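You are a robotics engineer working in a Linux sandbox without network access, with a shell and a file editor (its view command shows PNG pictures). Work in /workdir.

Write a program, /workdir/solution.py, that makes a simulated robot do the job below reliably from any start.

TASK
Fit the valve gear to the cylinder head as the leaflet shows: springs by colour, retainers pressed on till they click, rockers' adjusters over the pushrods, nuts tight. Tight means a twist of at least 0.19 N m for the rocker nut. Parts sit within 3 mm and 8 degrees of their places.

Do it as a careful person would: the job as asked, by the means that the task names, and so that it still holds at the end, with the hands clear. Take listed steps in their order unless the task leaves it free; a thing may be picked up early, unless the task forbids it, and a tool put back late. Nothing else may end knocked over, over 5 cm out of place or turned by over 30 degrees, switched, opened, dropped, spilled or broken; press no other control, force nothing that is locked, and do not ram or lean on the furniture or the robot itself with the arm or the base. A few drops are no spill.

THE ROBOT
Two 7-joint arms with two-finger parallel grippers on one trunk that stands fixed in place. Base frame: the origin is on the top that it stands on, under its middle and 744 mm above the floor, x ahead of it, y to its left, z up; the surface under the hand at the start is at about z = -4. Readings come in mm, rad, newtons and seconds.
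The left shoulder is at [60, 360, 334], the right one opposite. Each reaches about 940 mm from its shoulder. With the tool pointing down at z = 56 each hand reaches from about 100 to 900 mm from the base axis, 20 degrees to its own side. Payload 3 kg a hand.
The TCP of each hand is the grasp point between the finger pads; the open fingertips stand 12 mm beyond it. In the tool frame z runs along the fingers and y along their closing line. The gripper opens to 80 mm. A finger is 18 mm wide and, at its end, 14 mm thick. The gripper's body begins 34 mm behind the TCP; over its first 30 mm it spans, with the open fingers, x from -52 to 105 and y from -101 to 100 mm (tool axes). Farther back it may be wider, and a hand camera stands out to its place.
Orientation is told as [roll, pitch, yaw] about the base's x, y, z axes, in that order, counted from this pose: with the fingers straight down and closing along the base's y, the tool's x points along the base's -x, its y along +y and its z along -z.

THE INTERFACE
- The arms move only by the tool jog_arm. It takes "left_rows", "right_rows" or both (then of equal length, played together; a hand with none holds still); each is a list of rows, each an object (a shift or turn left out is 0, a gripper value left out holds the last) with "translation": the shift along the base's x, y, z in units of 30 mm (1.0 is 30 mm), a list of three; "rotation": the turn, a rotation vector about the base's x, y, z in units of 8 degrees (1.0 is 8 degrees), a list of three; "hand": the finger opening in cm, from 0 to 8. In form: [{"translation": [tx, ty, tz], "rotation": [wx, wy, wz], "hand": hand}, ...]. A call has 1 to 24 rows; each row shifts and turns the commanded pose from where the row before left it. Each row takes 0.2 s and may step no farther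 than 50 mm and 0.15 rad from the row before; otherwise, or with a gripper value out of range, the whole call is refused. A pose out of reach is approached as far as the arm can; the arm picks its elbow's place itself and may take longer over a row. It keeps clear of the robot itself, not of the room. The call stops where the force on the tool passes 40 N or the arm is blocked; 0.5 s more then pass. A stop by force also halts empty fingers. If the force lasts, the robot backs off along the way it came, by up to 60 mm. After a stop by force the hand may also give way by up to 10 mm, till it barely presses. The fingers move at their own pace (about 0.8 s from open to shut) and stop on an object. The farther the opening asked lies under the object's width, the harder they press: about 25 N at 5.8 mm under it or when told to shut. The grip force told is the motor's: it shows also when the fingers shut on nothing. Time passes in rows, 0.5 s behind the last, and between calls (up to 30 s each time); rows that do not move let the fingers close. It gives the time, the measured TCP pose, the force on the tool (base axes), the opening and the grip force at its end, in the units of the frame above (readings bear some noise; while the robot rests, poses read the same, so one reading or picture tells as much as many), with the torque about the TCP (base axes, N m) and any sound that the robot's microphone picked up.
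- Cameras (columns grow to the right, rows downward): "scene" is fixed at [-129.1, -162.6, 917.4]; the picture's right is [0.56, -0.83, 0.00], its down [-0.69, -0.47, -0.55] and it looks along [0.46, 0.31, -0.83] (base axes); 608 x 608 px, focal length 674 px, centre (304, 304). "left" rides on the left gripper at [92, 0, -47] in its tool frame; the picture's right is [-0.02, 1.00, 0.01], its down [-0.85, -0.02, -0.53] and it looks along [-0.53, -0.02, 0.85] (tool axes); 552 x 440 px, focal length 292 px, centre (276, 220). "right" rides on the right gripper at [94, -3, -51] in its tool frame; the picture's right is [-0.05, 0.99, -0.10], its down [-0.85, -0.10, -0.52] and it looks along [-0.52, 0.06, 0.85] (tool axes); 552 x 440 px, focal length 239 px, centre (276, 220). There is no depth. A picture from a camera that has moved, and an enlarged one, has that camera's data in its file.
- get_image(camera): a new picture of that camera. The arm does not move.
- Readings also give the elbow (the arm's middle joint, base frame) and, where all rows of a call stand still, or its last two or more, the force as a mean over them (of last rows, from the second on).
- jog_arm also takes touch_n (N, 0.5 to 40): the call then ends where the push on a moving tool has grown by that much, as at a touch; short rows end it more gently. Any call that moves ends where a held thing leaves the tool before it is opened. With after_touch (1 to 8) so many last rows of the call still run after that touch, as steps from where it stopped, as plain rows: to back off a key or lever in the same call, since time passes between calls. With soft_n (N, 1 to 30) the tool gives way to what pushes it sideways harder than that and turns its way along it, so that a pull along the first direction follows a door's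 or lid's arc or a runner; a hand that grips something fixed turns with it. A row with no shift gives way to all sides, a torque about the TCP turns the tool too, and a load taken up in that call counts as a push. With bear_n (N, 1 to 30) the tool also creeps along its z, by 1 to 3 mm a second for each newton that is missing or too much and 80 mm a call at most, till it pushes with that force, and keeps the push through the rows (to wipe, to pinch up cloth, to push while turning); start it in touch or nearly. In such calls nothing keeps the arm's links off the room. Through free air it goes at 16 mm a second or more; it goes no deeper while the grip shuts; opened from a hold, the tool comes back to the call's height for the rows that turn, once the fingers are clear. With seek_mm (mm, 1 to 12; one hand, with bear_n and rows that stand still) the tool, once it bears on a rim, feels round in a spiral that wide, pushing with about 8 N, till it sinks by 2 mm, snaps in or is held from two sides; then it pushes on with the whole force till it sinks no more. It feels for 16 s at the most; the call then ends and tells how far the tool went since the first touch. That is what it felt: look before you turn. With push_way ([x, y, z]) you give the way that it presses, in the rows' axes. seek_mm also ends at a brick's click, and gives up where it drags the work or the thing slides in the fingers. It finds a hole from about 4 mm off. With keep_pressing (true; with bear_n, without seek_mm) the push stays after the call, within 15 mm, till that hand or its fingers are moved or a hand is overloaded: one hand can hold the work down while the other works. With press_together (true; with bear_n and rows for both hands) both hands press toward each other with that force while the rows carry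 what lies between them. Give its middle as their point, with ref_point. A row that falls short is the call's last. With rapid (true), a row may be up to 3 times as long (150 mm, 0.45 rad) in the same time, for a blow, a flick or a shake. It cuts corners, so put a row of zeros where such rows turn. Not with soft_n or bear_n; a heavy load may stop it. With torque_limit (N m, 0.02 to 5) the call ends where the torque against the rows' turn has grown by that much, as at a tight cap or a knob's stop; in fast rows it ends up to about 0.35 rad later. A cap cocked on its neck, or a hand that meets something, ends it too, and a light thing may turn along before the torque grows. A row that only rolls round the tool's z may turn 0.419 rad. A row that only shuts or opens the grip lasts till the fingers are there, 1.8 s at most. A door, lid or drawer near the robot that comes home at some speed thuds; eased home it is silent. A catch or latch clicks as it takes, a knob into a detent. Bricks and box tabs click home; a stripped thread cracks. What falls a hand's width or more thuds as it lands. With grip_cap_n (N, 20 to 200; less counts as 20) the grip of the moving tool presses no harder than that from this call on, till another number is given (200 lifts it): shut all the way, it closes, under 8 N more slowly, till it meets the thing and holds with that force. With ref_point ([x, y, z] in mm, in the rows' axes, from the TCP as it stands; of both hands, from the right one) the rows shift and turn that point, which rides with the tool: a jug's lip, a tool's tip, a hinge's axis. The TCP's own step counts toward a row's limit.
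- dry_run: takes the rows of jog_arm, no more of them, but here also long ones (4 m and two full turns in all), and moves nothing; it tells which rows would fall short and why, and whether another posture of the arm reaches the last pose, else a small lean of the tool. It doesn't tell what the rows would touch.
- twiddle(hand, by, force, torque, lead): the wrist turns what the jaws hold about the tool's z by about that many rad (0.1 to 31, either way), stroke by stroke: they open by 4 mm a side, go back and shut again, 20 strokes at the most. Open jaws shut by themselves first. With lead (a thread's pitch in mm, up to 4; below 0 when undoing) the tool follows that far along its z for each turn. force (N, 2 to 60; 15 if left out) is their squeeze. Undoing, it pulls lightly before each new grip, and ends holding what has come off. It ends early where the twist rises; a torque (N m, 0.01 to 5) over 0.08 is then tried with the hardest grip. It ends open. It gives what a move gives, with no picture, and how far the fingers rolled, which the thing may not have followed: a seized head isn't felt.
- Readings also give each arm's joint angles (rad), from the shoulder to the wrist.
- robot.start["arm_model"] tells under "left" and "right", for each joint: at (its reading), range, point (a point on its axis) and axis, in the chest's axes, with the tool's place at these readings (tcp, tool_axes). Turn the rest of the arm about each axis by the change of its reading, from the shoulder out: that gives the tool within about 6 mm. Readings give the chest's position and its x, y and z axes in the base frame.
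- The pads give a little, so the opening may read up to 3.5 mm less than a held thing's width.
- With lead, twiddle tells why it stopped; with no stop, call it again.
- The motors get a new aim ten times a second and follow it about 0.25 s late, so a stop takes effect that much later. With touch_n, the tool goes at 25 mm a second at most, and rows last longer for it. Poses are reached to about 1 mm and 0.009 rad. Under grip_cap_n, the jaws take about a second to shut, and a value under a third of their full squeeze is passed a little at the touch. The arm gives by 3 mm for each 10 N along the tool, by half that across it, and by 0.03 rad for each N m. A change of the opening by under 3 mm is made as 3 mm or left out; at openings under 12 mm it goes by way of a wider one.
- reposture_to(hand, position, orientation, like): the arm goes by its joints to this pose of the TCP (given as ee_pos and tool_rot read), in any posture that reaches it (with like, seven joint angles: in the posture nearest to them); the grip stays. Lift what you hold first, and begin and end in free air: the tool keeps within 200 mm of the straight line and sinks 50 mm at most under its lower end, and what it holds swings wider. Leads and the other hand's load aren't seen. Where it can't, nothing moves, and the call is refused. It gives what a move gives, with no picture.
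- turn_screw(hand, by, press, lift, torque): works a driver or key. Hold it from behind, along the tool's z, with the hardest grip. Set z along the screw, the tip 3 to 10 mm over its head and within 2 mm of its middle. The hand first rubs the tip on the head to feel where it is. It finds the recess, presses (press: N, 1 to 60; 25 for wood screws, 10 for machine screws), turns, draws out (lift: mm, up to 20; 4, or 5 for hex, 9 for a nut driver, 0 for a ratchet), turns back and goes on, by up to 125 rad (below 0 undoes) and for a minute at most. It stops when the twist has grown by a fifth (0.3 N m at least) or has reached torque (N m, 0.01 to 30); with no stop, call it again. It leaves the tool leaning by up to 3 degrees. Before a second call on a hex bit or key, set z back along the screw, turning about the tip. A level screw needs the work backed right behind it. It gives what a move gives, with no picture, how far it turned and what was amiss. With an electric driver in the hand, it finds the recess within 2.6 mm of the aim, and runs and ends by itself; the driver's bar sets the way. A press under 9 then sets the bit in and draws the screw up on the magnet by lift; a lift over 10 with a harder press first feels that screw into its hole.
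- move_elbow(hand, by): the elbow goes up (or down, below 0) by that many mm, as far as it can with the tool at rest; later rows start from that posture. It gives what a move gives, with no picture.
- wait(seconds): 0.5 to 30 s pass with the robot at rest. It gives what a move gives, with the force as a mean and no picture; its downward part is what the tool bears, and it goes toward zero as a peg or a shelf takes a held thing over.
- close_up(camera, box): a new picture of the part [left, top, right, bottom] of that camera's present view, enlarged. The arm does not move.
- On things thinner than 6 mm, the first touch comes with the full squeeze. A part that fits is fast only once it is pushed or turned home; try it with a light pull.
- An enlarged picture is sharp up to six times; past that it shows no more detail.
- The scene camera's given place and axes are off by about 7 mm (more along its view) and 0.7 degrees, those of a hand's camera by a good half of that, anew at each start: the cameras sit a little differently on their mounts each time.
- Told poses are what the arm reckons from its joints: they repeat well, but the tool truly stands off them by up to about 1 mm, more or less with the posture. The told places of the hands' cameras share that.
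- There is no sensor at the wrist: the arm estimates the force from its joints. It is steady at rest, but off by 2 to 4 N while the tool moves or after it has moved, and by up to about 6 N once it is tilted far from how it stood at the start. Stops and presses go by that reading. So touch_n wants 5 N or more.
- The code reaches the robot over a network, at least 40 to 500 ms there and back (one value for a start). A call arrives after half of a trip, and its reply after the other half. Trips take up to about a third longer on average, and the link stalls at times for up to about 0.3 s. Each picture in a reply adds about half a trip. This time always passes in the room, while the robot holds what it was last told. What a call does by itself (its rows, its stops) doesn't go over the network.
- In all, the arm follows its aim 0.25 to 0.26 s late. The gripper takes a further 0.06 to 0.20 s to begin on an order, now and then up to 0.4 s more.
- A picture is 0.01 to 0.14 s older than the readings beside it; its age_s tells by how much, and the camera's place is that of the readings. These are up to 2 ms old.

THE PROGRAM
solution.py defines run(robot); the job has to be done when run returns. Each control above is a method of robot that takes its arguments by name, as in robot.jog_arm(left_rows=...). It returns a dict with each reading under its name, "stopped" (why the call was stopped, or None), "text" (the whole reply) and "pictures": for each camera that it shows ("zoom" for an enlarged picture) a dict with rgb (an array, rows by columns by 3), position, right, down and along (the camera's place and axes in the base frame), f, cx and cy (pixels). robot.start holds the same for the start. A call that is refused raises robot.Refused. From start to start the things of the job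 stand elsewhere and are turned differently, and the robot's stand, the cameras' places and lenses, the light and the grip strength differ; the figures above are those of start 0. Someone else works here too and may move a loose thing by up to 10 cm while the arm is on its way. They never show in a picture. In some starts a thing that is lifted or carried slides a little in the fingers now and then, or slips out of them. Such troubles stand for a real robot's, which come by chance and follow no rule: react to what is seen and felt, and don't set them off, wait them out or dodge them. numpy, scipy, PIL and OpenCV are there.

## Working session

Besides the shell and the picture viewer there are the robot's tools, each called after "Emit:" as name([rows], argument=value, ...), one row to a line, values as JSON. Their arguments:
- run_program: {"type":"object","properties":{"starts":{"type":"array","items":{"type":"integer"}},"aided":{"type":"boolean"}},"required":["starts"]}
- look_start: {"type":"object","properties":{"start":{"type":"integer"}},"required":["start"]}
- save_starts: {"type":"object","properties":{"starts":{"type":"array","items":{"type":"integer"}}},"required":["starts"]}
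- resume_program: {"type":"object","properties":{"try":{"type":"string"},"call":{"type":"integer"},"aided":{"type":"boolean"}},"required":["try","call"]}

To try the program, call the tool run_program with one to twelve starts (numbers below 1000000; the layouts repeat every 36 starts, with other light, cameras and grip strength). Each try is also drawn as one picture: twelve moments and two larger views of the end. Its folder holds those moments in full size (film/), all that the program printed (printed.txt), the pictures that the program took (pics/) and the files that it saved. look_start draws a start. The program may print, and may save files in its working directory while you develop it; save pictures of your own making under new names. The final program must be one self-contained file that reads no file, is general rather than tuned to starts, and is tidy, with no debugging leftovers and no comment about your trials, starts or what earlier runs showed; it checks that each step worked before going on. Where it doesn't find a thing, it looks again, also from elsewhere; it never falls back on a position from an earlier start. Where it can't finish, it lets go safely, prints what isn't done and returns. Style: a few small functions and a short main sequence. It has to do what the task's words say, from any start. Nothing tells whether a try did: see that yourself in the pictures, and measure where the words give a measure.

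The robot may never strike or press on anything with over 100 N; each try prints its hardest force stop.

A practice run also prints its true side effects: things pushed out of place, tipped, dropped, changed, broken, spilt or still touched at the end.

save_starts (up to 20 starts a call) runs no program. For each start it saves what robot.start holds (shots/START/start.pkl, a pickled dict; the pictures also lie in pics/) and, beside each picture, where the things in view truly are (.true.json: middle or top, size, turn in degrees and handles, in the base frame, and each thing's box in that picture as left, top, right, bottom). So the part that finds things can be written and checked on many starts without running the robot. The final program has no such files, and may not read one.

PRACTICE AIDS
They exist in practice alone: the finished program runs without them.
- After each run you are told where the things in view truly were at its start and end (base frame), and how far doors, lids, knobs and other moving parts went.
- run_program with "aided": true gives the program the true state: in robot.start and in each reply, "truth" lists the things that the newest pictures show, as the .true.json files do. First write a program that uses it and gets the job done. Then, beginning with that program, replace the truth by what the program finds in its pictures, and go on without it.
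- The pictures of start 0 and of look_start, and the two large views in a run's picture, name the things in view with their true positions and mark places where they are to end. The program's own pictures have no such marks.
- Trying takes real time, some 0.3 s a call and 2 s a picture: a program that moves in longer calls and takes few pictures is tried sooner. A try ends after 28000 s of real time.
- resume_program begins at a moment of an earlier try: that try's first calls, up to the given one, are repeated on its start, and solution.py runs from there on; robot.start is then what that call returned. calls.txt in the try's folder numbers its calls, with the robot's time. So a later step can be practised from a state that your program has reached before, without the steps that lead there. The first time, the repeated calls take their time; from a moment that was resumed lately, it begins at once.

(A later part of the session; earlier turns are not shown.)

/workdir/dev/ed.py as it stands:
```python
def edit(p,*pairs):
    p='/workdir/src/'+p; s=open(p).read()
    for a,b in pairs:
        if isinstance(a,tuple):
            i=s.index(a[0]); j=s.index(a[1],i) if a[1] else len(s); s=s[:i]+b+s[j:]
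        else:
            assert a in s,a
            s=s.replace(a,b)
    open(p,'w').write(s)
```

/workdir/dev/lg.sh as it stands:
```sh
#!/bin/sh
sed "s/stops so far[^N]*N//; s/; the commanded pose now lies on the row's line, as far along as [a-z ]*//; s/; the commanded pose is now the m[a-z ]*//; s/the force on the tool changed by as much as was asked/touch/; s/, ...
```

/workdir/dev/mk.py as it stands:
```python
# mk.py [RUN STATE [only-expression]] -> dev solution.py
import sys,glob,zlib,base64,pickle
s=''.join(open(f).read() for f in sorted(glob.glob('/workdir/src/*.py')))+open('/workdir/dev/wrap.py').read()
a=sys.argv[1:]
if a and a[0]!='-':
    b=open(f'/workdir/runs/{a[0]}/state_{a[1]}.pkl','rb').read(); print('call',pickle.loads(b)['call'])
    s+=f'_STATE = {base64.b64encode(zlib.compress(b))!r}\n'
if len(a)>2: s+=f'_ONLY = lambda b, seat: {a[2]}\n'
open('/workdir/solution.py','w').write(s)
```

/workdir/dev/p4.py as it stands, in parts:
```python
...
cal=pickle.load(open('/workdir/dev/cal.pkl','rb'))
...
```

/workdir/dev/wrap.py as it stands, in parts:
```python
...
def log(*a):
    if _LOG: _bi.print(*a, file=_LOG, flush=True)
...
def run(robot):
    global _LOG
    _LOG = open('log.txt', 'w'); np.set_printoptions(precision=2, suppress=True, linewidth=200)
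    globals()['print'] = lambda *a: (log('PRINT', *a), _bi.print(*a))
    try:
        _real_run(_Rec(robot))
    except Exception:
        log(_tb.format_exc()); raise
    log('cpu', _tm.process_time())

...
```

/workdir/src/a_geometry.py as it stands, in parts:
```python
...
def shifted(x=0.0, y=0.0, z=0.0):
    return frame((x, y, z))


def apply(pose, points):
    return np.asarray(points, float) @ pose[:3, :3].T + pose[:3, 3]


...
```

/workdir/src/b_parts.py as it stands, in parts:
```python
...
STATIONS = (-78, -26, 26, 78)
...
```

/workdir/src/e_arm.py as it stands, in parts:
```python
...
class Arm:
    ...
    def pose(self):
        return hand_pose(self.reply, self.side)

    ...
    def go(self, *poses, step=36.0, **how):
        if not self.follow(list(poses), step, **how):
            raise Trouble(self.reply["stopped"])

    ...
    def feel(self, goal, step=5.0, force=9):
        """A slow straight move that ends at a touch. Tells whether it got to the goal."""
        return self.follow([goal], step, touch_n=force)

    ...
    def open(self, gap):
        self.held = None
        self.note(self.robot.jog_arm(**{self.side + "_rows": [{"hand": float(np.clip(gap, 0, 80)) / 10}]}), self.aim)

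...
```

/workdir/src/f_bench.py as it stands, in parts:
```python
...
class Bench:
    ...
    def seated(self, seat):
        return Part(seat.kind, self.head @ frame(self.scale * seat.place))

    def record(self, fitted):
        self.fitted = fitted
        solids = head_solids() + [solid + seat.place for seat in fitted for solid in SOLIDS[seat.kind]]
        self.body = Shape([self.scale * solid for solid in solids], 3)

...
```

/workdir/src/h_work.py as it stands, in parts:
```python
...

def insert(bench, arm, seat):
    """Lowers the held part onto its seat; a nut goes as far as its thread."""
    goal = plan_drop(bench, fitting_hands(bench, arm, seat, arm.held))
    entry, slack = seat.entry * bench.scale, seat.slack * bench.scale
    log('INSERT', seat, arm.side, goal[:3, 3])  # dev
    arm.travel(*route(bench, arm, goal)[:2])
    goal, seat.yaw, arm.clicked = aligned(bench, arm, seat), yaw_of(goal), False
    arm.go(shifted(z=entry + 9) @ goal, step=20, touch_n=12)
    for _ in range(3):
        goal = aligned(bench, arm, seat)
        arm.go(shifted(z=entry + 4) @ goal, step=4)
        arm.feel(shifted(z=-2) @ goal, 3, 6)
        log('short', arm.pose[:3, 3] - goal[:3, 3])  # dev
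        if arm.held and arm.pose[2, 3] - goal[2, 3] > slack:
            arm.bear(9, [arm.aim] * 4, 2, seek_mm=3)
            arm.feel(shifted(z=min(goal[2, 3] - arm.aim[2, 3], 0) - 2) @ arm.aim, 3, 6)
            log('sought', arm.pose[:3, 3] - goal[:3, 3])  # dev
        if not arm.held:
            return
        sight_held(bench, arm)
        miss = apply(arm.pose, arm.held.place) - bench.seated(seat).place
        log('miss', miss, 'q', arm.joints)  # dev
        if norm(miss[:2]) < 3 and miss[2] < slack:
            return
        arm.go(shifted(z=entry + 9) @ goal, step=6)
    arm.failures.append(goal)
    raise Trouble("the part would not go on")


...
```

```bash
cd /workdir && cat > /tmp/e.py <<'E'
import sys; sys.path.insert(0,'/workdir/dev')
from ed import edit
edit('f_bench.py',('''    def record(self''','''    def is_home(self, seat, pose):
        miss = pose[:3, 3] - self.seated(seat).place
        return norm(miss[:2]) < 2.8 and miss[2] < seat.slack * self.scale

    def record(self'''))
edit('h_work.py',(('        miss = apply(arm.pose','            return\n        arm.go(shifted(z=entry + 9) @ goal, step=6)'),'''        log('miss', apply(arm.pose, arm.held.place) - bench.seated(seat).place, 'q', arm.joints)  # dev
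        if bench.is_home(seat, arm.pose @ arm.held.pose):
'''))
p='/workdir/dev/wrap.py'; s=open(p).read()
s=s.replace("log(_tb.format_exc()); raise","log(_tb.format_exc()); _bi.print('CRASH', _tb.format_exc().split('\\n')[-2])")
open(p,'w').write(s)
E
python3 /tmp/e.py; cat >> dev/mk.py <<'E'
import re,ast,builtins
src=''.join(open(f).read() for f in sorted(glob.glob('/workdir/src/*.py')))
have=set(re.findall(r'def (\w+)',src))|{n.attr for n in ast.walk(ast.parse(src)) if isinstance(n,ast.Attribute) and isinstance(n.ctx,ast.Store)}|{'KEEP_OUT','PARKED'}
for o,at in set(re.findall(r'\b(bench|arm|seat|part|grip|view|self|held|active|seen)\.(\w+)',src)):
    if at not in have: print('LINT attr',o,at)
T=ast.parse(src); names=set(dir(builtins))|{'log'}
for n in ast.walk(T):
    if isinstance(n,ast.Name) and isinstance(n.ctx,ast.Store): names.add(n.id)
    if isinstance(n,(ast.FunctionDef,ast.ClassDef)): names.add(n.name)
    if isinstance(n,ast.arg): names.add(n.arg)
    if isinstance(n,ast.alias): names.add(n.asname or n.name)
for n in {n.id for n in ast.walk(T) if isinstance(n,ast.Name)}-names: print('LINT name',n)
import symtable
top=symtable.symtable(src,'s','exec'); G={x.get_name() for x in top.get_symbols() if x.is_assigned() or x.is_imported()}|set(dir(builtins))|{'log'}
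def walk(t):
    for x in t.get_symbols():
        if x.is_global() and x.get_name() not in G: print('LINT global',t.get_name(),x.get_name())
    for c in t.get_children(): walk(c)
walk(top)
E
python3 dev/mk.py; sh dev/lg.sh 026_start7 | grep -B3 -A2 'force on the tool' | cut -c1-330;  sh dev/lg.sh 026_start13 | grep -B4 -A4 'PRINT' | cut -c1-300; grep -h ' rep ' runs/026_*/log.txt | cut -c1-30,150-330 | head -8; grep -h '^near\|^miss\|^confirm' runs/026_*/log.txt
```

```text
LINT name trouble
held [ 0.11 -0.17 -8.86] [ 0.01 -0.    1.  ] [0.53 0.28]
head [325.84 218.81  52.26] -1.6407 0.54
  #80 jog l t=160.7  [330.0, 290.1, 137.9] [0.003, -0.017, -0.073] F[-0.8, 0.7, 1.2] Tz0.04 g17.9/40.2
  #81 jog l t=163.9 {'touch_n': 6} [330.7, 290.4, 105.9] [0.003, -0.017, -0.075] F[0.0, 0.3, 6.3] Tz0.05 g17.9/39.9  stopped in row 12: the force on the tool passed its limit at 48 N (the readings are from after the stop)
short [ 0.05 -0.56 -0.54]
     TRUE ([330.0, 289.0, 99.0], -94.0, 0)
     TRUE ([381.0, -200.0, 194.0], -138.0, 1)
held [-0.23  0.06 -8.82] [-0.01  0.    1.  ] [0.58 0.3 ]
ranked 7.5
  #78 dry_run r right hand would fall short: row 6, 7 (row 6: the arm would meet the other arm; short by 8.0 mm and 0.017 rad; another posture of the arm reaches the 
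PRINT rocker 1: no free way was found
ranked 5.7
  #79 dry_run r every row is in reach
SET DOWN rocker 1 [365.94 -32.    13.39] 0.0
  #80 jog r t=157.8  [366.2, -30.8, 201.9] [0.0, 0.009, 1.574] F[-0.1, -2.9, -0.6] Tz-0.01 g19.8/27.2
  #4 rep r t=10.2 {'position':9] [0.0, -0.002, -0.204] F[-0.7, 0.1, -1.0] Tz-0.01 g80.0/0.0
  #23 rep l t=32.8 {'position' [0.002, 0.003, 0.202] F[1.3, -2.4, 0.7] Tz0.03 g0.0/21.6
  #52 rep r t=83.5 {'position'.1] [0.002, -0.002, -0.201] F[0.8, -0.8, -1.3] Tz0.01 g80.0/0.1
  #4 rep r t=8.4 {'position': ] [-0.002, -0.001, -0.203] F[1.5, 0.7, -0.1] Tz0.02 g80.0/0.1
  #23 rep l t=30.6 {'position' [0.0, 0.002, 0.201] F[-0.6, -0.2, -0.6] Tz-0.02 g0.0/22.0
  #52 rep r t=78.6 {'position'.7] [-0.002, 0.002, -0.201] F[0.2, -1.0, -1.6] Tz0.17 g80.0/0.0
  #4 rep r t=9.3 {'position': ] [-0.002, -0.004, -0.202] F[0.0, 0.9, 0.0] Tz0.11 g80.0/0.1
  #23 rep l t=30.2 {'position' [-0.003, -0.002, 0.197] F[0.8, 0.2, 1.5] Tz0.03 g0.0/21.5
near [ 305.54 -121.53   13.5 ] 0.01 0.79 0.73 q [-0.02  0.22  0.63  2.81 -0.69  0.23  0.07]
miss [-0.26  0.08 -0.38] q [ 0.42  0.72  0.81  1.91 -0.72  0.82 -1.49]
confirm rocker 1 [0.32 0.06 0.  ] [-0.    0.01  1.  ] 0.6 empty 0.16
near [ 369.   -160.82   16.48] 0.0 0.78 0.68 q [ 0.05  0.2   0.41  2.77 -0.54  0.23 -0.7 ]
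miss [0.22 0.2  0.23] q [ 0.42  0.54  0.78  2.14 -0.59  0.69 -1.57]
confirm rocker 1 [ 0.41  0.23 -0.02] [0. 0. 1.] 0.62 empty 0.14
near [ 435.44 -199.54   13.46] 0.01 0.84 0.75 q [ 0.19  0.26  0.16  2.67 -0.38  0.21 -1.58]
near [ 348.51 -213.21   14.  ] 0.01 0.79 0.72 q [-0.02  0.15  0.33  2.92 -0.54  0.07 -0.24]
miss [ 0.04 -0.17 -0.23] q [ 0.65  0.61  0.65  1.98 -0.53  0.73  1.4 ]
confirm rocker 1 [-0.22  0.15 -0.06] [-0.01  0.    1.  ] 0.58 empty 0.16
near [382.58 -48.26  19.23] 0.01 0.72 0.71 q [-0.06  0.41  0.7   2.51 -0.77  0.39  0.9 ]
miss [ 0.01 -0.03  0.35] q [-1.34 -0.61  2.51  1.94  0.51  0.75  0.89]
confirm rocker 1 [-0.51 -0.09 -0.39] [-0.01 -0.01  1.  ] 0.52 empty 0.13
near [ 513.19 -376.57   12.03] 0.35 0.71 0.67 q [-0.65  0.49  0.6   2.3  -0.49  0.79  0.15]
miss [-0.13  0.15 -0.51] q [ 0.34  0.13  0.61  2.6  -0.07  0.47 -2.22]
confirm rocker 1 [ 0.47 -0.25 -0.41] [-0.01  0.    1.  ] 0.62 empty 0.16
near [ 377.08 -101.7    18.55] 0.02 0.72 0.71 q [ 0.58  0.54  0.36  2.17 -0.49  0.48  1.36]
miss [-0.38 -0.5  -0.32] q [-0.68 -0.47  1.29  3.02  1.09  0.5  -0.53]
confirm rocker 1 [-0.34 -0.2  -0.19] [-0.01  0.    1.  ] 0.57 empty 0.18
```

```bash
cd /workdir && cat > /tmp/e.py <<'E'
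import sys; sys.path.insert(0,'/workdir/dev')
from ed import edit
edit('h_work.py',('''        arm.feel(shifted(z=-2) @ goal, 3, 6)
''','''        lower(arm, goal[2, 3])
'''),('''            arm.feel(shifted(z=min(goal[2, 3] - arm.aim[2, 3], 0) - 2) @ arm.aim, 3, 6)
''','''            lower(arm, goal[2, 3])
'''),('def insert(','''def lower(arm, height):
    """Goes straight down till a touch, or a little past the height, and slowly at the end."""
    goal = shifted(z=height - arm.aim[2, 3]) @ arm.aim
    if arm.aim[2, 3] < height + 4 or arm.feel(shifted(z=3) @ goal, 2.6, 6):
        arm.feel(shifted(z=-1.5) @ goal, 1.2, 6)


def insert('''))
E
python3 /tmp/e.py; sed -i "s/|{'log'}$/|{'log','trouble'}/" dev/mk.py; cat > dev/q.py <<'E'
from p4 import *
out=[]
for k in range(36):
    H,s,_,_=cal[k]['left']; P=apply(H,s*np.array([(x,y,0) for x in STATIONS for y in (-32,0,32)]))
    out.append((round(min(norm(P[:,:2]-(60,y),axis=1).min() for y in (360,-360))),k,round(P[:,0].max())))
print(sorted(out))
E
python3 dev/q.py; python3 dev/mk.py - - "seat.step=='rocker' or seat.step=='nut' and seat.station==0"
```

```text
[(205, 13, 302), (225, 25, 356), (230, 11, 298), (237, 0, 334), (241, 2, 320), (250, 6, 339), (252, 10, 300), (253, 1, 334), (254, 7, 358), (265, 3, 366), (266, 14, 342), (268, 26, 409), (270, 9, 357), (275, 17, 372), (275, 33, 341), (277, 30, 350), (278, 32, 343), (287, 27, 352), (290, 31, 383), (295, 4, 325), (296, 18, 343), (296, 20, 331), (299, 5, 395), (302, 16, 347), (302, 23, 363), (307, 8, 337), (309, 22, 385), (312, 15, 365), (316, 28, 293), (324, 12, 364), (326, 29, 412), (340, 19, 348), (342, 34, 368), (343, 21, 347), (348, 24, 340), (370, 35, 366)]
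```

Emit:
run_program(starts=[1,2,7,13,10,27], aided=true)

```text
start 1: the program ran to its end; ended at 653 s after 319 calls; force stops 0; side effects: none; picture: runs/027_start1/film.png
truly, at the start (base frame, mm): cylinder head middle [298.0, 130.0, 64.0], turned -92.0 degrees; red valve spring middle [367.0, 331.0, 22.0], turned 103.0 degrees; pushrod middle [418.0, 289.0, 44.0], turned 63.0 degrees; rocker arm middle [175.0, 109.0, 5.0], turned 3.0 degrees; blue valve spring middle [381.0, 445.0, 22.0], turned 144.0 degrees; pushrod middle [422.0, 340.0, 44.0], turned 93.0 degrees; rocker arm middle [406.0, 149.0, 16.0], turned -4.0 degrees; blue valve spring middle [333.0, 310.0, 22.0], turned -49.0 degrees; pushrod middle [425.0, 391.0, 44.0], turned 159.0 degrees; rocker arm middle [305.0, -121.0, 16.0], turned 159.0 degrees; red valve spring middle [322.0, 382.0, 22.0], turned -19.0 degrees; pushrod middle [429.0, 443.0, 44.0], turned -97.0 degrees; rocker arm middle [168.0, -192.0, 9.0], turned -38.0 degrees; spring retainer middle [171.0, 431.0, -2.0], turned 125.0 degrees; rocker nut middle [248.0, -33.0, 13.0], turned -160.0 degrees; spring retainer middle [261.0, 404.0, 9.0], turned 119.0 degrees
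truly, at the end (base frame, mm): cylinder head middle [298.0, 130.0, 64.0], turned -92.0 degrees; red valve spring middle [367.0, 331.0, 21.0], turned 103.0 degrees; pushrod middle [418.0, 289.0, 44.0], turned 63.0 degrees; rocker arm middle [185.0, 110.0, 5.0], turned -1.0 degrees; blue valve spring middle [381.0, 445.0, 21.0], turned 144.0 degrees; pushrod middle [422.0, 340.0, 44.0], turned 93.0 degrees; rocker arm middle [420.0, 86.0, 16.0], turned -5.0 degrees; blue valve spring middle [333.0, 310.0, 21.0], turned -49.0 degrees; pushrod middle [425.0, 391.0, 44.0], turned 159.0 degrees; rocker arm middle [300.0, 211.0, 104.0], turned -92.0 degrees; red valve spring middle [322.0, 382.0, 21.0], turned -19.0 degrees; pushrod middle [429.0, 443.0, 44.0], turned -97.0 degrees; rocker arm middle [297.0, 157.0, 104.0], turned -93.0 degrees; spring retainer middle [171.0, 431.0, -2.0], turned 125.0 degrees; rocker nut middle [248.0, -33.0, 13.0], turned -160.0 degrees; spring retainer middle [261.0, 404.0, 9.0], turned 119.0 degrees
rocker 2: the grip missed
rocker 2: the grip missed
rocker 2: the grip missed
rocker 2: the part was lost from sight
rocker 2: the grip missed
rocker 2: the part was not where it had been seen
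rocker 2: the grip missed
rocker 2: the grip missed
rocker 2: no free way was found
rocker 2: the grip missed
rocker 2: the grip missed
rocker 3: the grip missed
rocker 3: no free way was found
rocker 3: no free way was found
rocker 3: no free way was found
rocker 3: no free way was found
rocker 3: no free way was found
rocker 3: no free way was found
rocker 3: no free way was found
rocker 3: no free way was found
rocker 3: no free way was found
rocker 3: no free way was found
rocker 3: no free way was found
rocker 3: no free way was found
rocker 3: no free way was found
rocker 3: no free way was found
rocker 3: no free way was found
Stopped, as rocker 3 could not be fitted. Not done: spring 3, spring 4, retainer 1, retainer 2, retainer 3, retainer 4, pushrod 1, pushrod 2, pushrod 3, pushrod 4, rocker 1, rocker 2, rocker 3, rocker 4, nut 1, nut 2, nut 3, nut 4

start 2: the program ran to its end; ended at 793 s after 431 calls; force stops 1, the hardest at 64 N; side effects: none; picture: runs/027_start2/film.png
truly, at the start (base frame, mm): cylinder head middle [287.0, 134.0, 70.0], turned -91.0 degrees; red valve spring middle [310.0, 309.0, 28.0], turned 1.0 degrees; pushrod middle [404.0, 359.0, 50.0], turned 33.0 degrees; rocker arm middle [152.0, -37.0, 9.0], turned 11.0 degrees; blue valve spring middle [313.0, 508.0, 28.0], turned -68.0 degrees; pushrod middle [391.0, 408.0, 50.0], turned -177.0 degrees; rocker arm middle [352.0, -102.0, 22.0], turned -75.0 degrees; blue valve spring middle [311.0, 362.0, 28.0], turned 151.0 degrees; pushrod middle [377.0, 457.0, 50.0], turned 176.0 degrees; rocker arm middle [382.0, -48.0, 22.0], turned -66.0 degrees; red valve spring middle [306.0, 433.0, 28.0], turned -59.0 degrees; pushrod middle [364.0, 507.0, 50.0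], turned 13.0 degrees; rocker arm middle [198.0, -244.0, 22.0], turned 66.0 degrees; spring retainer middle [193.0, 529.0, 15.0], turned 88.0 degrees; rocker nut middle [290.0, -69.0, 20.0], turned -40.0 degrees; spring retainer middle [180.0, 446.0, 15.0], turned 55.0 degrees
truly, at the end (base frame, mm): cylinder head middle [287.0, 134.0, 70.0], turned -91.0 degrees; red valve spring middle [310.0, 309.0, 28.0], turned 1.0 degrees; pushrod middle [404.0, 359.0, 50.0], turned 33.0 degrees; rocker arm middle [385.0, -118.0, 21.0], turned -80.0 degrees; pushrod middle [391.0, 408.0, 50.0], turned -177.0 degrees; rocker arm middle [286.0, 161.0, 110.0], turned -91.0 degrees; blue valve spring middle [311.0, 362.0, 28.0], turned 151.0 degrees; pushrod middle [377.0, 457.0, 50.0], turned 176.0 degrees; rocker arm middle [285.0, 214.0, 110.0], turned -91.0 degrees; pushrod middle [364.0, 507.0, 50.0], turned 13.0 degrees; rocker arm middle [285.0, 108.0, 110.0], turned -91.0 degrees; rocker nut middle [290.0, -69.0, 20.0], turned -40.0 degrees; rocker nut middle [210.0, -93.0, 20.0], turned -42.0 degrees; rocker nut middle [205.0, -160.0, 20.0], turned -34.0 degrees; spring retainer middle [247.0, 318.0, 15.0], turned -140.0 degrees; rocker nut middle [285.0, -269.0, 11.0], turned 0.0 degrees
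rocker 3: no free way was found
rocker 4: the grip missed
rocker 4: the fingers met something
rocker 4: the part slipped out of the fingers
rocker 4: the part was lost from sight
rocker 4: the part was not where it had been seen
rocker 4: the grip missed
rocker 4: the grip missed
rocker 4: the grip missed
rocker 4: the grip missed
rocker 4: the part lies otherwise than planned
rocker 4: the grip missed
rocker 4: the part slipped out of the fingers
Stopped, as rocker 4 could not be fitted. Not done: spring 4, retainer 1, retainer 2, retainer 3, retainer 4, pushrod 1, pushrod 2, pushrod 3, pushrod 4, rocker 1, rocker 2, rocker 3, rocker 4, nut 1, nut 2, nut 3, nut 4

start 7: the program ran to its end; ended at 406 s after 215 calls; force stops 0; side effects: none; picture: runs/027_start7/film.png
truly, at the start (base frame, mm): cylinder head middle [327.0, 217.0, 63.0], turned -94.0 degrees; red valve spring middle [344.0, 359.0, 25.0], turned 169.0 degrees; pushrod middle [425.0, 404.0, 45.0], turned -17.0 degrees; rocker arm middle [470.0, 157.0, 20.0], turned 0.0 degrees; blue valve spring middle [345.0, 547.0, 25.0], turned 157.0 degrees; pushrod middle [431.0, 450.0, 45.0], turned -4.0 degrees; rocker arm middle [200.0, 67.0, 8.0], turned -1.0 degrees; blue valve spring middle [325.0, 463.0, 25.0], turned -153.0 degrees; pushrod middle [438.0, 496.0, 45.0], turned 86.0 degrees; rocker arm middle [213.0, -86.0, 12.0], turned 23.0 degrees; red valve spring middle [385.0, 463.0, 25.0], turned -176.0 degrees; pushrod middle [445.0, 542.0, 45.0], turned 155.0 degrees; rocker arm middle [377.0, -101.0, 20.0], turned -88.0 degrees; spring retainer middle [150.0, 524.0, 1.0], turned 78.0 degrees; rocker nut middle [312.0, 56.0, 18.0], turned 148.0 degrees; spring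 retainer middle [285.0, 479.0, 13.0], turned -128.0 degrees
truly, at the end (base frame, mm): cylinder head middle [327.0, 217.0, 63.0], turned -94.0 degrees; red valve spring middle [344.0, 359.0, 25.0], turned 169.0 degrees; pushrod middle [425.0, 404.0, 45.0], turned -17.0 degrees; blue valve spring middle [345.0, 547.0, 25.0], turned 157.0 degrees; pushrod middle [431.0, 450.0, 45.0], turned -4.0 degrees; rocker arm middle [328.0, 241.0, 99.0], turned -94.0 degrees; blue valve spring middle [325.0, 463.0, 25.0], turned -153.0 degrees; pushrod middle [438.0, 496.0, 45.0], turned 86.0 degrees; rocker arm middle [325.0, 193.0, 99.0], turned -94.0 degrees; red valve spring middle [385.0, 463.0, 25.0], turned -176.0 degrees; pushrod middle [445.0, 542.0, 45.0], turned 155.0 degrees; rocker arm middle [330.0, 289.0, 99.0], turned -94.0 degrees; spring retainer middle [150.0, 524.0, 1.0], turned 78.0 degrees; rocker nut middle [312.0, 56.0, 18.0], turned 148.0 degrees; spring retainer middle [285.0, 479.0, 13.0], turned -128.0 degrees; rocker nut middle [327.0, 15.0, 18.0], turned 127.0 degrees
rocker 2: the fingers met something
rocker 3: the part lies otherwise than planned
rocker 4: no free way was found
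rocker 4: no free way was found
rocker 4: no free way was found
rocker 4: no free way was found
rocker 4: no free way was found
rocker 4: no free way was found
rocker 4: no free way was found
rocker 4: no free way was found
rocker 4: no free way was found
rocker 4: no free way was found
rocker 4: no free way was found
rocker 4: no free way was found
rocker 4: no free way was found
rocker 4: no free way was found
rocker 4: no free way was found
rocker 4: no free way was found
Stopped, as rocker 4 could not be fitted. Not done: spring 4, retainer 1, retainer 2, retainer 3, retainer 4, pushrod 1, pushrod 2, pushrod 3, pushrod 4, rocker 1, rocker 2, rocker 3, rocker 4, nut 1, nut 2, nut 3, nut 4

start 13: the program ran to its end; ended at 1494 s after 815 calls; force stops 0; side effects: none; picture: runs/027_start13/film.png
truly, at the start (base frame, mm): cylinder head middle [254.0, 143.0, 63.0], turned -77.0 degrees; red valve spring middle [275.0, 487.0, 22.0], turned -154.0 degrees; pushrod middle [379.0, 332.0, 44.0], turned 61.0 degrees; rocker arm middle [165.0, -269.0, 1.0], turned -141.0 degrees; blue valve spring middle [293.0, 392.0, 22.0], turned 102.0 degrees; pushrod middle [364.0, 380.0, 44.0], turned 173.0 degrees; rocker arm middle [465.0, -90.0, 6.0], turned 81.0 degrees; blue valve spring middle [363.0, 249.0, 22.0], turned 137.0 degrees; pushrod middle [349.0, 428.0, 44.0], turned 62.0 degrees; rocker arm middle [436.0, -199.0, 16.0], turned -139.0 degrees; red valve spring middle [247.0, 435.0, 22.0], turned 128.0 degrees; pushrod middle [333.0, 476.0, 44.0], turned -134.0 degrees; rocker arm middle [348.0, -214.0, 16.0], turned -28.0 degrees; spring retainer middle [163.0, 473.0, 9.0], turned 114.0 degrees; rocker nut middle [226.0, -21.0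, 14.0], turned -9.0 degrees; spring retainer middle [188.0, 419.0, 9.0], turned 81.0 degrees
truly, at the end (base frame, mm): cylinder head middle [254.0, 143.0, 63.0], turned -77.0 degrees; red valve spring middle [275.0, 487.0, 22.0], turned -154.0 degrees; pushrod middle [379.0, 332.0, 44.0], turned 61.0 degrees; rocker arm middle [165.0, -269.0, 1.0], turned -141.0 degrees; blue valve spring middle [293.0, 392.0, 22.0], turned 102.0 degrees; pushrod middle [364.0, 380.0, 44.0], turned 173.0 degrees; rocker arm middle [258.0, 117.0, 103.0], turned -77.0 degrees; blue valve spring middle [363.0, 249.0, 22.0], turned 137.0 degrees; pushrod middle [349.0, 428.0, 44.0], turned 62.0 degrees; rocker arm middle [247.0, 169.0, 103.0], turned -77.0 degrees; red valve spring middle [247.0, 435.0, 22.0], turned 128.0 degrees; pushrod middle [333.0, 476.0, 44.0], turned -134.0 degrees; rocker arm middle [235.0, 219.0, 103.0], turned -77.0 degrees; rocker nut middle [226.0, -21.0, 14.0], turned -9.0 degrees; spring retainer middle [188.0, 419.0, 9.0], turned 81.0 degrees; rocker nut middle [227.0, -70.0, 14.0], turned -174.0 degrees
rocker 1: no free way was found
rocker 1: no free way was found
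rocker 4: no free way was found
rocker 4: no free way was found
rocker 4: no free way was found
rocker 4: no free way was found
rocker 4: no free way was found
rocker 4: no free way was found
rocker 4: no free way was found
rocker 4: no free way was found
rocker 4: no free way was found
rocker 4: no free way was found
rocker 4: no free way was found
rocker 4: no free way was found
rocker 4: no free way was found
rocker 4: no free way was found
rocker 4: no free way was found
rocker 4: no free way was found
Stopped, as rocker 4 could not be fitted. Not done: spring 4, retainer 1, retainer 2, retainer 3, retainer 4, pushrod 1, pushrod 2, pushrod 3, pushrod 4, rocker 1, rocker 2, rocker 3, rocker 4, nut 1, nut 2, nut 3, nut 4

start 10: the program ran to its end; ended at 918 s after 493 calls; force stops 0; side effects: none; picture: runs/027_start10/film.png
truly, at the start (base frame, mm): cylinder head middle [264.0, 85.0, 69.0], turned -88.0 degrees; red valve spring middle [268.0, 323.0, 26.0], turned 6.0 degrees; pushrod middle [384.0, 236.0, 49.0], turned 6.0 degrees; rocker arm middle [293.0, -161.0, 20.0], turned 8.0 degrees; blue valve spring middle [291.0, 383.0, 26.0], turned 97.0 degrees; pushrod middle [371.0, 287.0, 49.0], turned 138.0 degrees; rocker arm middle [152.0, -2.0, 10.0], turned 147.0 degrees; blue valve spring middle [294.0, 454.0, 26.0], turned 67.0 degrees; pushrod middle [358.0, 338.0, 49.0], turned -81.0 degrees; rocker arm middle [369.0, -162.0, 20.0], turned -173.0 degrees; red valve spring middle [277.0, 254.0, 26.0], turned 4.0 degrees; pushrod middle [344.0, 388.0, 49.0], turned 150.0 degrees; rocker arm middle [324.0, -305.0, 11.0], turned 16.0 degrees; rocker nut middle [197.0, -113.0, 18.0], turned -1.0 degrees; spring retainer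 middle [174.0, 390.0, 13.0], turned 153.0 degrees; rocker nut middle [248.0, -130.0, 18.0], turned 13.0 degrees
truly, at the end (base frame, mm): cylinder head middle [264.0, 85.0, 69.0], turned -88.0 degrees; red valve spring middle [268.0, 323.0, 26.0], turned 6.0 degrees; pushrod middle [384.0, 237.0, 49.0], turned 6.0 degrees; rocker arm middle [261.0, 113.0, 110.0], turned -88.0 degrees; blue valve spring middle [291.0, 383.0, 26.0], turned 97.0 degrees; pushrod middle [371.0, 287.0, 49.0], turned 138.0 degrees; rocker arm middle [365.0, -210.0, 19.0], turned 139.0 degrees; blue valve spring middle [294.0, 454.0, 26.0], turned 67.0 degrees; pushrod middle [357.0, 338.0, 49.0], turned -81.0 degrees; rocker arm middle [260.0, 167.0, 110.0], turned -88.0 degrees; red valve spring middle [277.0, 254.0, 26.0], turned 4.0 degrees; pushrod middle [344.0, 388.0, 49.0], turned 150.0 degrees; rocker arm middle [263.0, 59.0, 110.0], turned -88.0 degrees; rocker nut middle [197.0, -113.0, 17.0], turned -1.0 degrees; spring retainer middle [174.0, 390.0, 13.0], turned 153.0 degrees; rocker nut middle [248.0, -130.0, 17.0], turned 13.0 degrees
rocker 4: the grip missed
rocker 4: the grip missed
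rocker 4: the grip missed
rocker 4: the part was not where it had been seen
rocker 4: the part was not where it had been seen
rocker 4: the grip missed
rocker 4: the fingers met something
rocker 4: the grip missed
rocker 4: the grip missed
rocker 4: the grip missed
rocker 4: stopped in row 3 (right hand): the held thing left the tool; the commanded pose is now the measured one
Stopped, as rocker 4 could not be fitted. Not done: spring 4, retainer 1, retainer 2, retainer 3, retainer 4, pushrod 1, pushrod 2, pushrod 3, pushrod 4, rocker 1, rocker 2, rocker 3, rocker 4, nut 1, nut 2, nut 3, nut 4

start 27: the program ran to its end; ended at 444 s after 289 calls; force stops 1, the hardest at 40 N; side effects: none; picture: runs/027_start27/film.png
truly, at the start (base frame, mm): cylinder head middle [309.0, -80.0, 69.0], turned -85.0 degrees; red valve spring middle [341.0, 143.0, 25.0], turned -112.0 degrees; pushrod middle [378.0, 294.0, 48.0], turned 152.0 degrees; rocker arm middle [175.0, -52.0, 8.0], turned -159.0 degrees; blue valve spring middle [338.0, 185.0, 25.0], turned 88.0 degrees; pushrod middle [387.0, 241.0, 48.0], turned -11.0 degrees; rocker arm middle [212.0, -377.0, 9.0], turned -146.0 degrees; blue valve spring middle [310.0, 303.0, 25.0], turned -137.0 degrees; pushrod middle [396.0, 188.0, 48.0], turned -91.0 degrees; rocker arm middle [514.0, -376.0, 14.0], turned 100.0 degrees; red valve spring middle [335.0, 87.0, 25.0], turned 86.0 degrees; pushrod middle [404.0, 135.0, 48.0], turned -7.0 degrees; rocker arm middle [419.0, -148.0, 19.0], turned 160.0 degrees; spring retainer middle [178.0, 287.0, 11.0], turned 7.0 degrees; rocker nut middle [260.0, -285.0, 16.0], turned 96.0 degrees; spring retainer middle [226.0, 207.0, 11.0], turned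 24.0 degrees
truly, at the end (base frame, mm): cylinder head middle [309.0, -80.0, 69.0], turned -85.0 degrees; red valve spring middle [341.0, 143.0, 25.0], turned -112.0 degrees; pushrod middle [378.0, 294.0, 48.0], turned 152.0 degrees; rocker arm middle [175.0, -52.0, 8.0], turned -159.0 degrees; blue valve spring middle [338.0, 185.0, 25.0], turned 88.0 degrees; pushrod middle [387.0, 241.0, 48.0], turned -11.0 degrees; rocker arm middle [207.0, -383.0, 6.0], turned -73.0 degrees; blue valve spring middle [310.0, 303.0, 25.0], turned -137.0 degrees; pushrod middle [396.0, 188.0, 48.0], turned -91.0 degrees; rocker arm middle [300.0, 3.0, 111.0], turned -85.0 degrees; red valve spring middle [335.0, 87.0, 25.0], turned 86.0 degrees; pushrod middle [404.0, 135.0, 48.0], turned -7.0 degrees; rocker arm middle [304.0, -53.0, 111.0], turned -85.0 degrees; spring retainer middle [178.0, 287.0, 11.0], turned 7.0 degrees; rocker nut middle [260.0, -285.0, 16.0], turned 96.0 degrees; spring retainer middle [226.0, 207.0, 11.0], turned 24.0 degrees
rocker 2: the grip missed
rocker 2: the part was lost from sight
rocker 2: the part was not where it had been seen
rocker 3: the grip missed
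rocker 3: no free way was found
rocker 3: no free way was found
rocker 3: no free way was found
rocker 3: no free way was found
rocker 3: no free way was found
rocker 3: no free way was found
rocker 3: no free way was found
rocker 3: no free way was found
rocker 3: no free way was found
rocker 3: no free way was found
rocker 3: no free way was found
rocker 3: no free way was found
rocker 3: no free way was found
rocker 3: no free way was found
rocker 3: no free way was found
Stopped, as rocker 3 could not be fitted. Not done: spring 3, spring 4, retainer 1, retainer 2, retainer 3, retainer 4, pushrod 1, pushrod 2, pushrod 3, pushrod 4, rocker 1, rocker 2, rocker 3, rocker 4, nut 1, nut 2, nut 3, nut 4
```

```bash
cd /workdir && wc -l src/* && cat src/g_plan.py
```

```text
  130 src/a_geometry.py
   68 src/b_parts.py
  120 src/c_view.py
  195 src/d_find.py
  140 src/e_arm.py
  214 src/f_bench.py
  236 src/g_plan.py
  334 src/h_work.py
 1437 total
# ---------------------------------------------------------------- planning

PITCHES = (-0.3, -0.15, 0, 0.3, 0.55, 0.7, 0.85, 0.95)
REGRIP = 10


class Grip:
    """A hand's pose at a part, and the part in the hand's frame as the shut fingers will hold it."""

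    def __init__(self, part, hand, attitude, cost):
        self.part, self.hand, self.cost = part, hand, cost + 1.5 * np.arccos(min(hand[2, 2], 1))
        self.held = Part(part.kind, inv(hand) @ frame(part.place) @ attitude)

    def width(self, shape):
        x, y, z = apply(inv(self.hand) @ self.part.pose, shape.points).T
        return 2 * abs(y[(abs(x) < 9) & (z > -11)]).max(initial=0)


def ranked(options, surcharge):
    """The feasible ones of the (cost, ...) options, the cheapest first. The surcharge is reckoned only on need."""
    heap = [(cost, n, False, option) for n, (cost, *option) in enumerate(options)]
    heapq.heapify(heap)
    while heap and heap[0][0] < np.inf:
        cost, n, complete, option = heapq.heappop(heap)
        if complete:
            log('ranked', round(cost, 1))  # dev
            yield option
        else:
            heapq.heappush(heap, (cost + surcharge(*option), n, True, option))


def level_hand(closing):
    """The most upright hand that closes along this line."""
    pose, x = np.eye(4), unit(np.cross(closing, UP))
    pose[:3, :3] = np.c_[x, closing, np.cross(x, closing)]
    return pose


def squared(part, closing):
    """The part's attitude once pads that close along this line have turned it to face them."""
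    pose = frame(-part.place) @ part.pose
    if part.kind != "rocker":
        pose = pose @ turned(z=np.arctan2(-closing @ pose[:3, 0], closing @ pose[:3, 1]))
    face = max((sign * axis for axis in pose[:3, :3].T for sign in (1, -1)), key=closing.dot)
    return frame(turn=np.cross(face, closing) / np.sinc(np.arccos(min(face @ closing, 1)) / np.pi)) @ pose


def off_floor(hand, floor):
    return shifted(z=max(floor + 1.7 - apply(hand, box(-9, 9, -28, 28, -12, 0))[:, 2].min(), 0)) @ hand


def side_grips(bench, part):
    """Grips across the part's axis."""
    axis, floor = part.pose[:3, 1 if part.kind == "rocker" else 2], bench.points(part)[:, 2].min()
    if abs(axis[2]) > 0.98:
        lines = [turned(z=a)[:3, 1] for a in np.arange(24) * np.pi / 12]
    else:
        lines = [sign * unit(np.cross(axis, UP)) for sign in (1, -1)]
    for closing in lines:
        level, attitude = level_hand(closing), squared(part, closing)
        x, _, z = attitude[:3, 2] @ level[:3, :3]
        for pitch in {*PITCHES, np.clip(np.arctan(x / (z + 1e-9)), PITCHES[0], PITCHES[-1]).round(2)}:
            hand = level @ turned(y=pitch)
            if part.kind not in ("rocker", "nut") and attitude[:3, 2] @ hand[:3, 2] < 0:
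                attitude = attitude @ turned(y=np.pi)
            pad = attitude[:3, 2] @ hand[:3, :3] * (1, 0, 1) * (HOLD[part.kind] * bench.scale + 6)
            yield Grip(part, off_floor(frame(part.place) @ hand @ frame(pad + 6 * UP), floor), attitude, 0)


def shoulder_grips(bench, part):
    """Grips along a rocker, on the strips of its boss that the arms leave free."""
    own = apply(part.pose, bench.shapes["rocker"].points)
    face = apply(part.pose, bench.scale * np.mgrid[-9.75:10:0.5, 0:1, -8.5:9].reshape(3, -1).T)
    for sign, pitch, aside in itertools.product((1, -1), PITCHES, range(-18, 19)):
        hand = frame(part.place) @ level_hand(sign * part.pose[:3, 1]) @ turned(y=pitch) @ shifted(x=aside)
        x, y, z = apply(inv(hand), own).T
        depth = z[(abs(x) < 9.3) & (abs(y) > 13 * bench.scale) & (abs(y) < 30)].max(initial=-6)
        hand = off_floor(hand @ shifted(z=11.6 + depth), own[:, 2].min())
        x, _, z = apply(inv(hand), face).T
        overlap = np.mean((abs(x) < 9) & (z > -12))
        if overlap > 0.07:
            yield Grip(part, hand, frame(-part.place) @ part.pose, 0.6 / overlap)


def grips(bench, part):
    return [*side_grips(bench, part), *(shoulder_grips(bench, part) if part.kind == "rocker" else ())]


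def is_ready(held):
    """Whether a part lies in the hand the way it can be fitted."""
    return held.lean < 0.2 and (held.kind != "rocker" or abs(held.pose[1, 0]) > 0.9)


def resting_pitch(held):
    """The pitch of the hand that brings the held part nearest to upright."""
    return np.clip(np.arctan2(-held.pose[0, 2], held.pose[2, 2]), -0.65, 1.28 if held.kind == "pushrod" else PITCHES[-1])


def lean_cost(kind, pose):
    """What it costs to let a part go in this attitude: each quarter turn left over takes another grip."""
    lean = Part(kind, pose).lean
    return 5 * lean + 2 * REGRIP * np.ceil((lean - RIGHTING[kind]) / (np.pi / 2))


def route(bench, arm, goal, rise=30):
    """The poses by which a hand comes to a goal: in the lane, high above the goal and just above it."""
    hover = arm.pushed_out(shifted(z=bench.lane - goal[2, 3]) @ goal, 290)
    lane = arm.pushed_out(frame((min(hover[0, 3], 380), hover[1, 3], bench.lane), yaw_of(goal) * UP))
    return [lane, hover, shifted(z=min(rise, bench.lane - goal[2, 3])) @ goal]


def gripper_boxes(gap):
    """The low and high corners of boxes round the gripper's half at +y: finger, body, plug, camera and wrist."""
    g = gap / 2
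    return np.array([[(-9, g, -12), (9, g + 14, 35)], [(-10, g + 4, 6), (10, g + 20, 35)],
                     [(-11, g + 4, 15), (11, g + 26, 35)], [(-21, -101, 34), (21, 101, 110)],
                     [(21, -17, 43), (52, 17, 110)], [(-112, -22, 30), (-21, 22, 110)], [(-60, -60, 110), (60, 60, 290)]])


def hand_distances(hand, gap, points):
    local = apply(inv(hand), points)
    local[:, 1] = abs(local[:, 1])
    local = local[(abs(local - (-30, 0, 130)) < (115, 130, 175)).all(1)]
    return np.min([norm(local - np.clip(local, low, high), axis=1) for low, high in gripper_boxes(gap)], axis=0)


def clearance(bench, arm, hand, gap, points):
    """How far the hand and the arm's wrist joint stay from the points, and all but the fingers from the board."""
    inward = unit(np.r_[arm.shoulder - hand[:2, 3], 0])
    joint = apply(hand @ turned(z=-yaw_of(hand)), 207 * UP + 88 * inward)
    lowest = apply(hand, np.vstack([box(*corners.T.ravel()) for corners in gripper_boxes(gap)[3:]]))[:, 2].min()
    return min(hand_distances(hand, gap, points).min(initial=30), norm(points - joint, axis=1).min() - 62,
               lowest - bench.board, joint[2] - 65 - bench.board)


def crowding(bench, arm, goal, gap, points):
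    """A cost that grows as the hand, on its way to the goal, comes near other things."""
    room = clearance(bench, arm, goal, gap, points)
    if room > 1:
        lane, hover, near = route(bench, arm, goal)
        passed = [blend(near, hover, share) for share in (0.2, 0.45, 0.7, 1)] + [blend(hover, lane, 0.5), lane]
        room = min(room, *(clearance(bench, arm, pose, gap, points) for pose in passed))
    if room <= 1:
        return np.inf
    return 15 / room + np.sqrt((hand_distances(goal, gap, bench.cloths) < 3).sum())


def first_in_reach(bench, choices):
    """The first of the (arm, goal, ...) choices that its arm can follow."""
    for arm, goal, *rest in itertools.islice(choices, 8):
        bench.use(arm)
        if arm.can_follow(route(bench, arm, goal) + [goal]):
            return arm, goal, *rest
        arm.failures.append(goal)
    raise Trouble("no free way was found")


def free_stroke(bench, arm, hand):
    """How far the hand can turn clockwise from this pose."""
    def is_free(angle):
        return hand_distances(hand @ turned(z=-angle), 36, bench.leaflet).min(initial=30) > 8

    return max(itertools.takewhile(is_free, np.arange(0, arm.wrist(hand) + 2.4, 0.2)), default=0)


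def fitting_hands(bench, arm, seat, held):
    """The (cost, arm, pose) options for a hand that has the held part in its seat."""
    for angle in [0] if seat.step == "rocker" else np.arange(24) * np.pi / 12:
        hand = bench.seated(seat).pose @ turned(z=angle) @ inv(held.pose)
        if seat.step == "nut":
            cost = 12 / (free_stroke(bench, arm, hand) + 0.01)
        else:
            cost = 1 + hand[:3, 0] @ bench.head[:3, :3] @ seat.place / 100 + hand[:3, 0] @ bench.head[:3, 1] * seat.place[1] / 60
        yield max(cost, 0) + arm.strain(hand), arm, hand


def fitting_cost(bench, arm, seat, held=None):
    """How hard it is for the arm to reach the seat, with a rocker held thus or else with the best of grips."""
    seated = bench.seated(seat).pose
    if held and held.kind == "rocker":
        return arm.strain(seated @ inv(held.pose))
    above = seated @ shifted(z=HOLD[seat.kind] * bench.scale + 12)
    return min(arm.strain(above @ turned(z=angle)) for angle in (np.pi / 2, -np.pi / 2))


def pick_options(bench, seat, parts):
    handover = min(fitting_cost(bench, arm, seat) for arm in bench.arms)
    for part in parts:
        for grip, arm in itertools.product(grips(bench, part), bench.arms):
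            cost = grip.cost + arm.strain(grip.hand) + (arm is not bench.active) + 10 * max(SURE - part.merit, 0)
            if cost < np.inf:
                direct = fitting_cost(bench, arm, seat, grip.held) if is_ready(grip.held) else np.inf
                indirect = handover + REGRIP + lean_cost(part.kind, turned(y=resting_pitch(grip.held)) @ grip.held.pose)
                cost += min(direct + 25 * grip.held.lean, indirect)
                width = grip.width(bench.shapes[part.kind])
                yield from ((cost + 9 / margin, arm, grip.hand, width + margin, grip) for margin in (6, 12))


def plan_pick(bench, seat):
    """The arm, its pose, the opening and the grip with which to take a part for this seat."""
    points = {part: bench.obstacles(part) for part in bench.loose if part.kind == seat.kind}
    return first_in_reach(bench, ranked(pick_options(bench, seat, points),
                                        lambda arm, hand, gap, grip: crowding(bench, arm, hand, gap, points[grip.part])))


def plan_drop(bench, options):
    """The best pose among the (cost, arm, pose) options for a hand that brings a part."""
    points = bench.obstacles()
    return first_in_reach(bench, ranked(options, lambda arm, hand: crowding(bench, arm, hand, arm.gap + 8, points)))[1]


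def free_spots(bench, arm, seat):
    """Roomy places on the mat, with their costs, that suit this arm and the one that is to fit the part."""
    fitter = min(bench.arms, key=lambda other: fitting_cost(bench, other, seat) + 2 * (other is not arm))
    spots = bench.mat[cKDTree(bench.mat).query_ball_point(bench.mat, 25, return_length=True) > 53]
    spots = spots[np.unique((spots / 25).round(), axis=0, return_index=True)[1]]
    room = cKDTree(np.vstack([bench.obstacles(), bench.cloths])[:, :2]).query(spots[:, :2])[0]
    room -= norm(bench.shapes[seat.kind].corners[:, :2], axis=1).max()
    costs = [120 / max(free, 0.01) + sum(a.strain(frame(spot, a.easy_yaw(spot) * UP)) for a in (arm, fitter))
             for free, spot in zip(room, spots)]
    return [(costs[n], spots[n]) for n in np.argsort(costs)[:25] if room[n] > 5]


def resting_hands(bench, arm, seat):
    """The (cost, arm, pose) options for a hand that stands the held part on the mat."""
    spots = free_spots(bench, arm, seat)
    for pitch in {*PITCHES, resting_pitch(arm.held)}:
        pose = turned(y=pitch) @ arm.held.pose
        foot = apply(pose, bench.shapes[seat.kind].corners)[:, 2].min()
        hand = shifted(-pose[0, 3], 0, -foot) @ turned(y=pitch)
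        hand, lean = off_floor(hand, -1), lean_cost(seat.kind, pose)
        for (cost, spot), angle in itertools.product(spots, np.arange(12) * np.pi / 6):
            goal = frame(spot, angle * UP) @ hand
            yield cost + lean + arm.strain(goal), arm, goal
```

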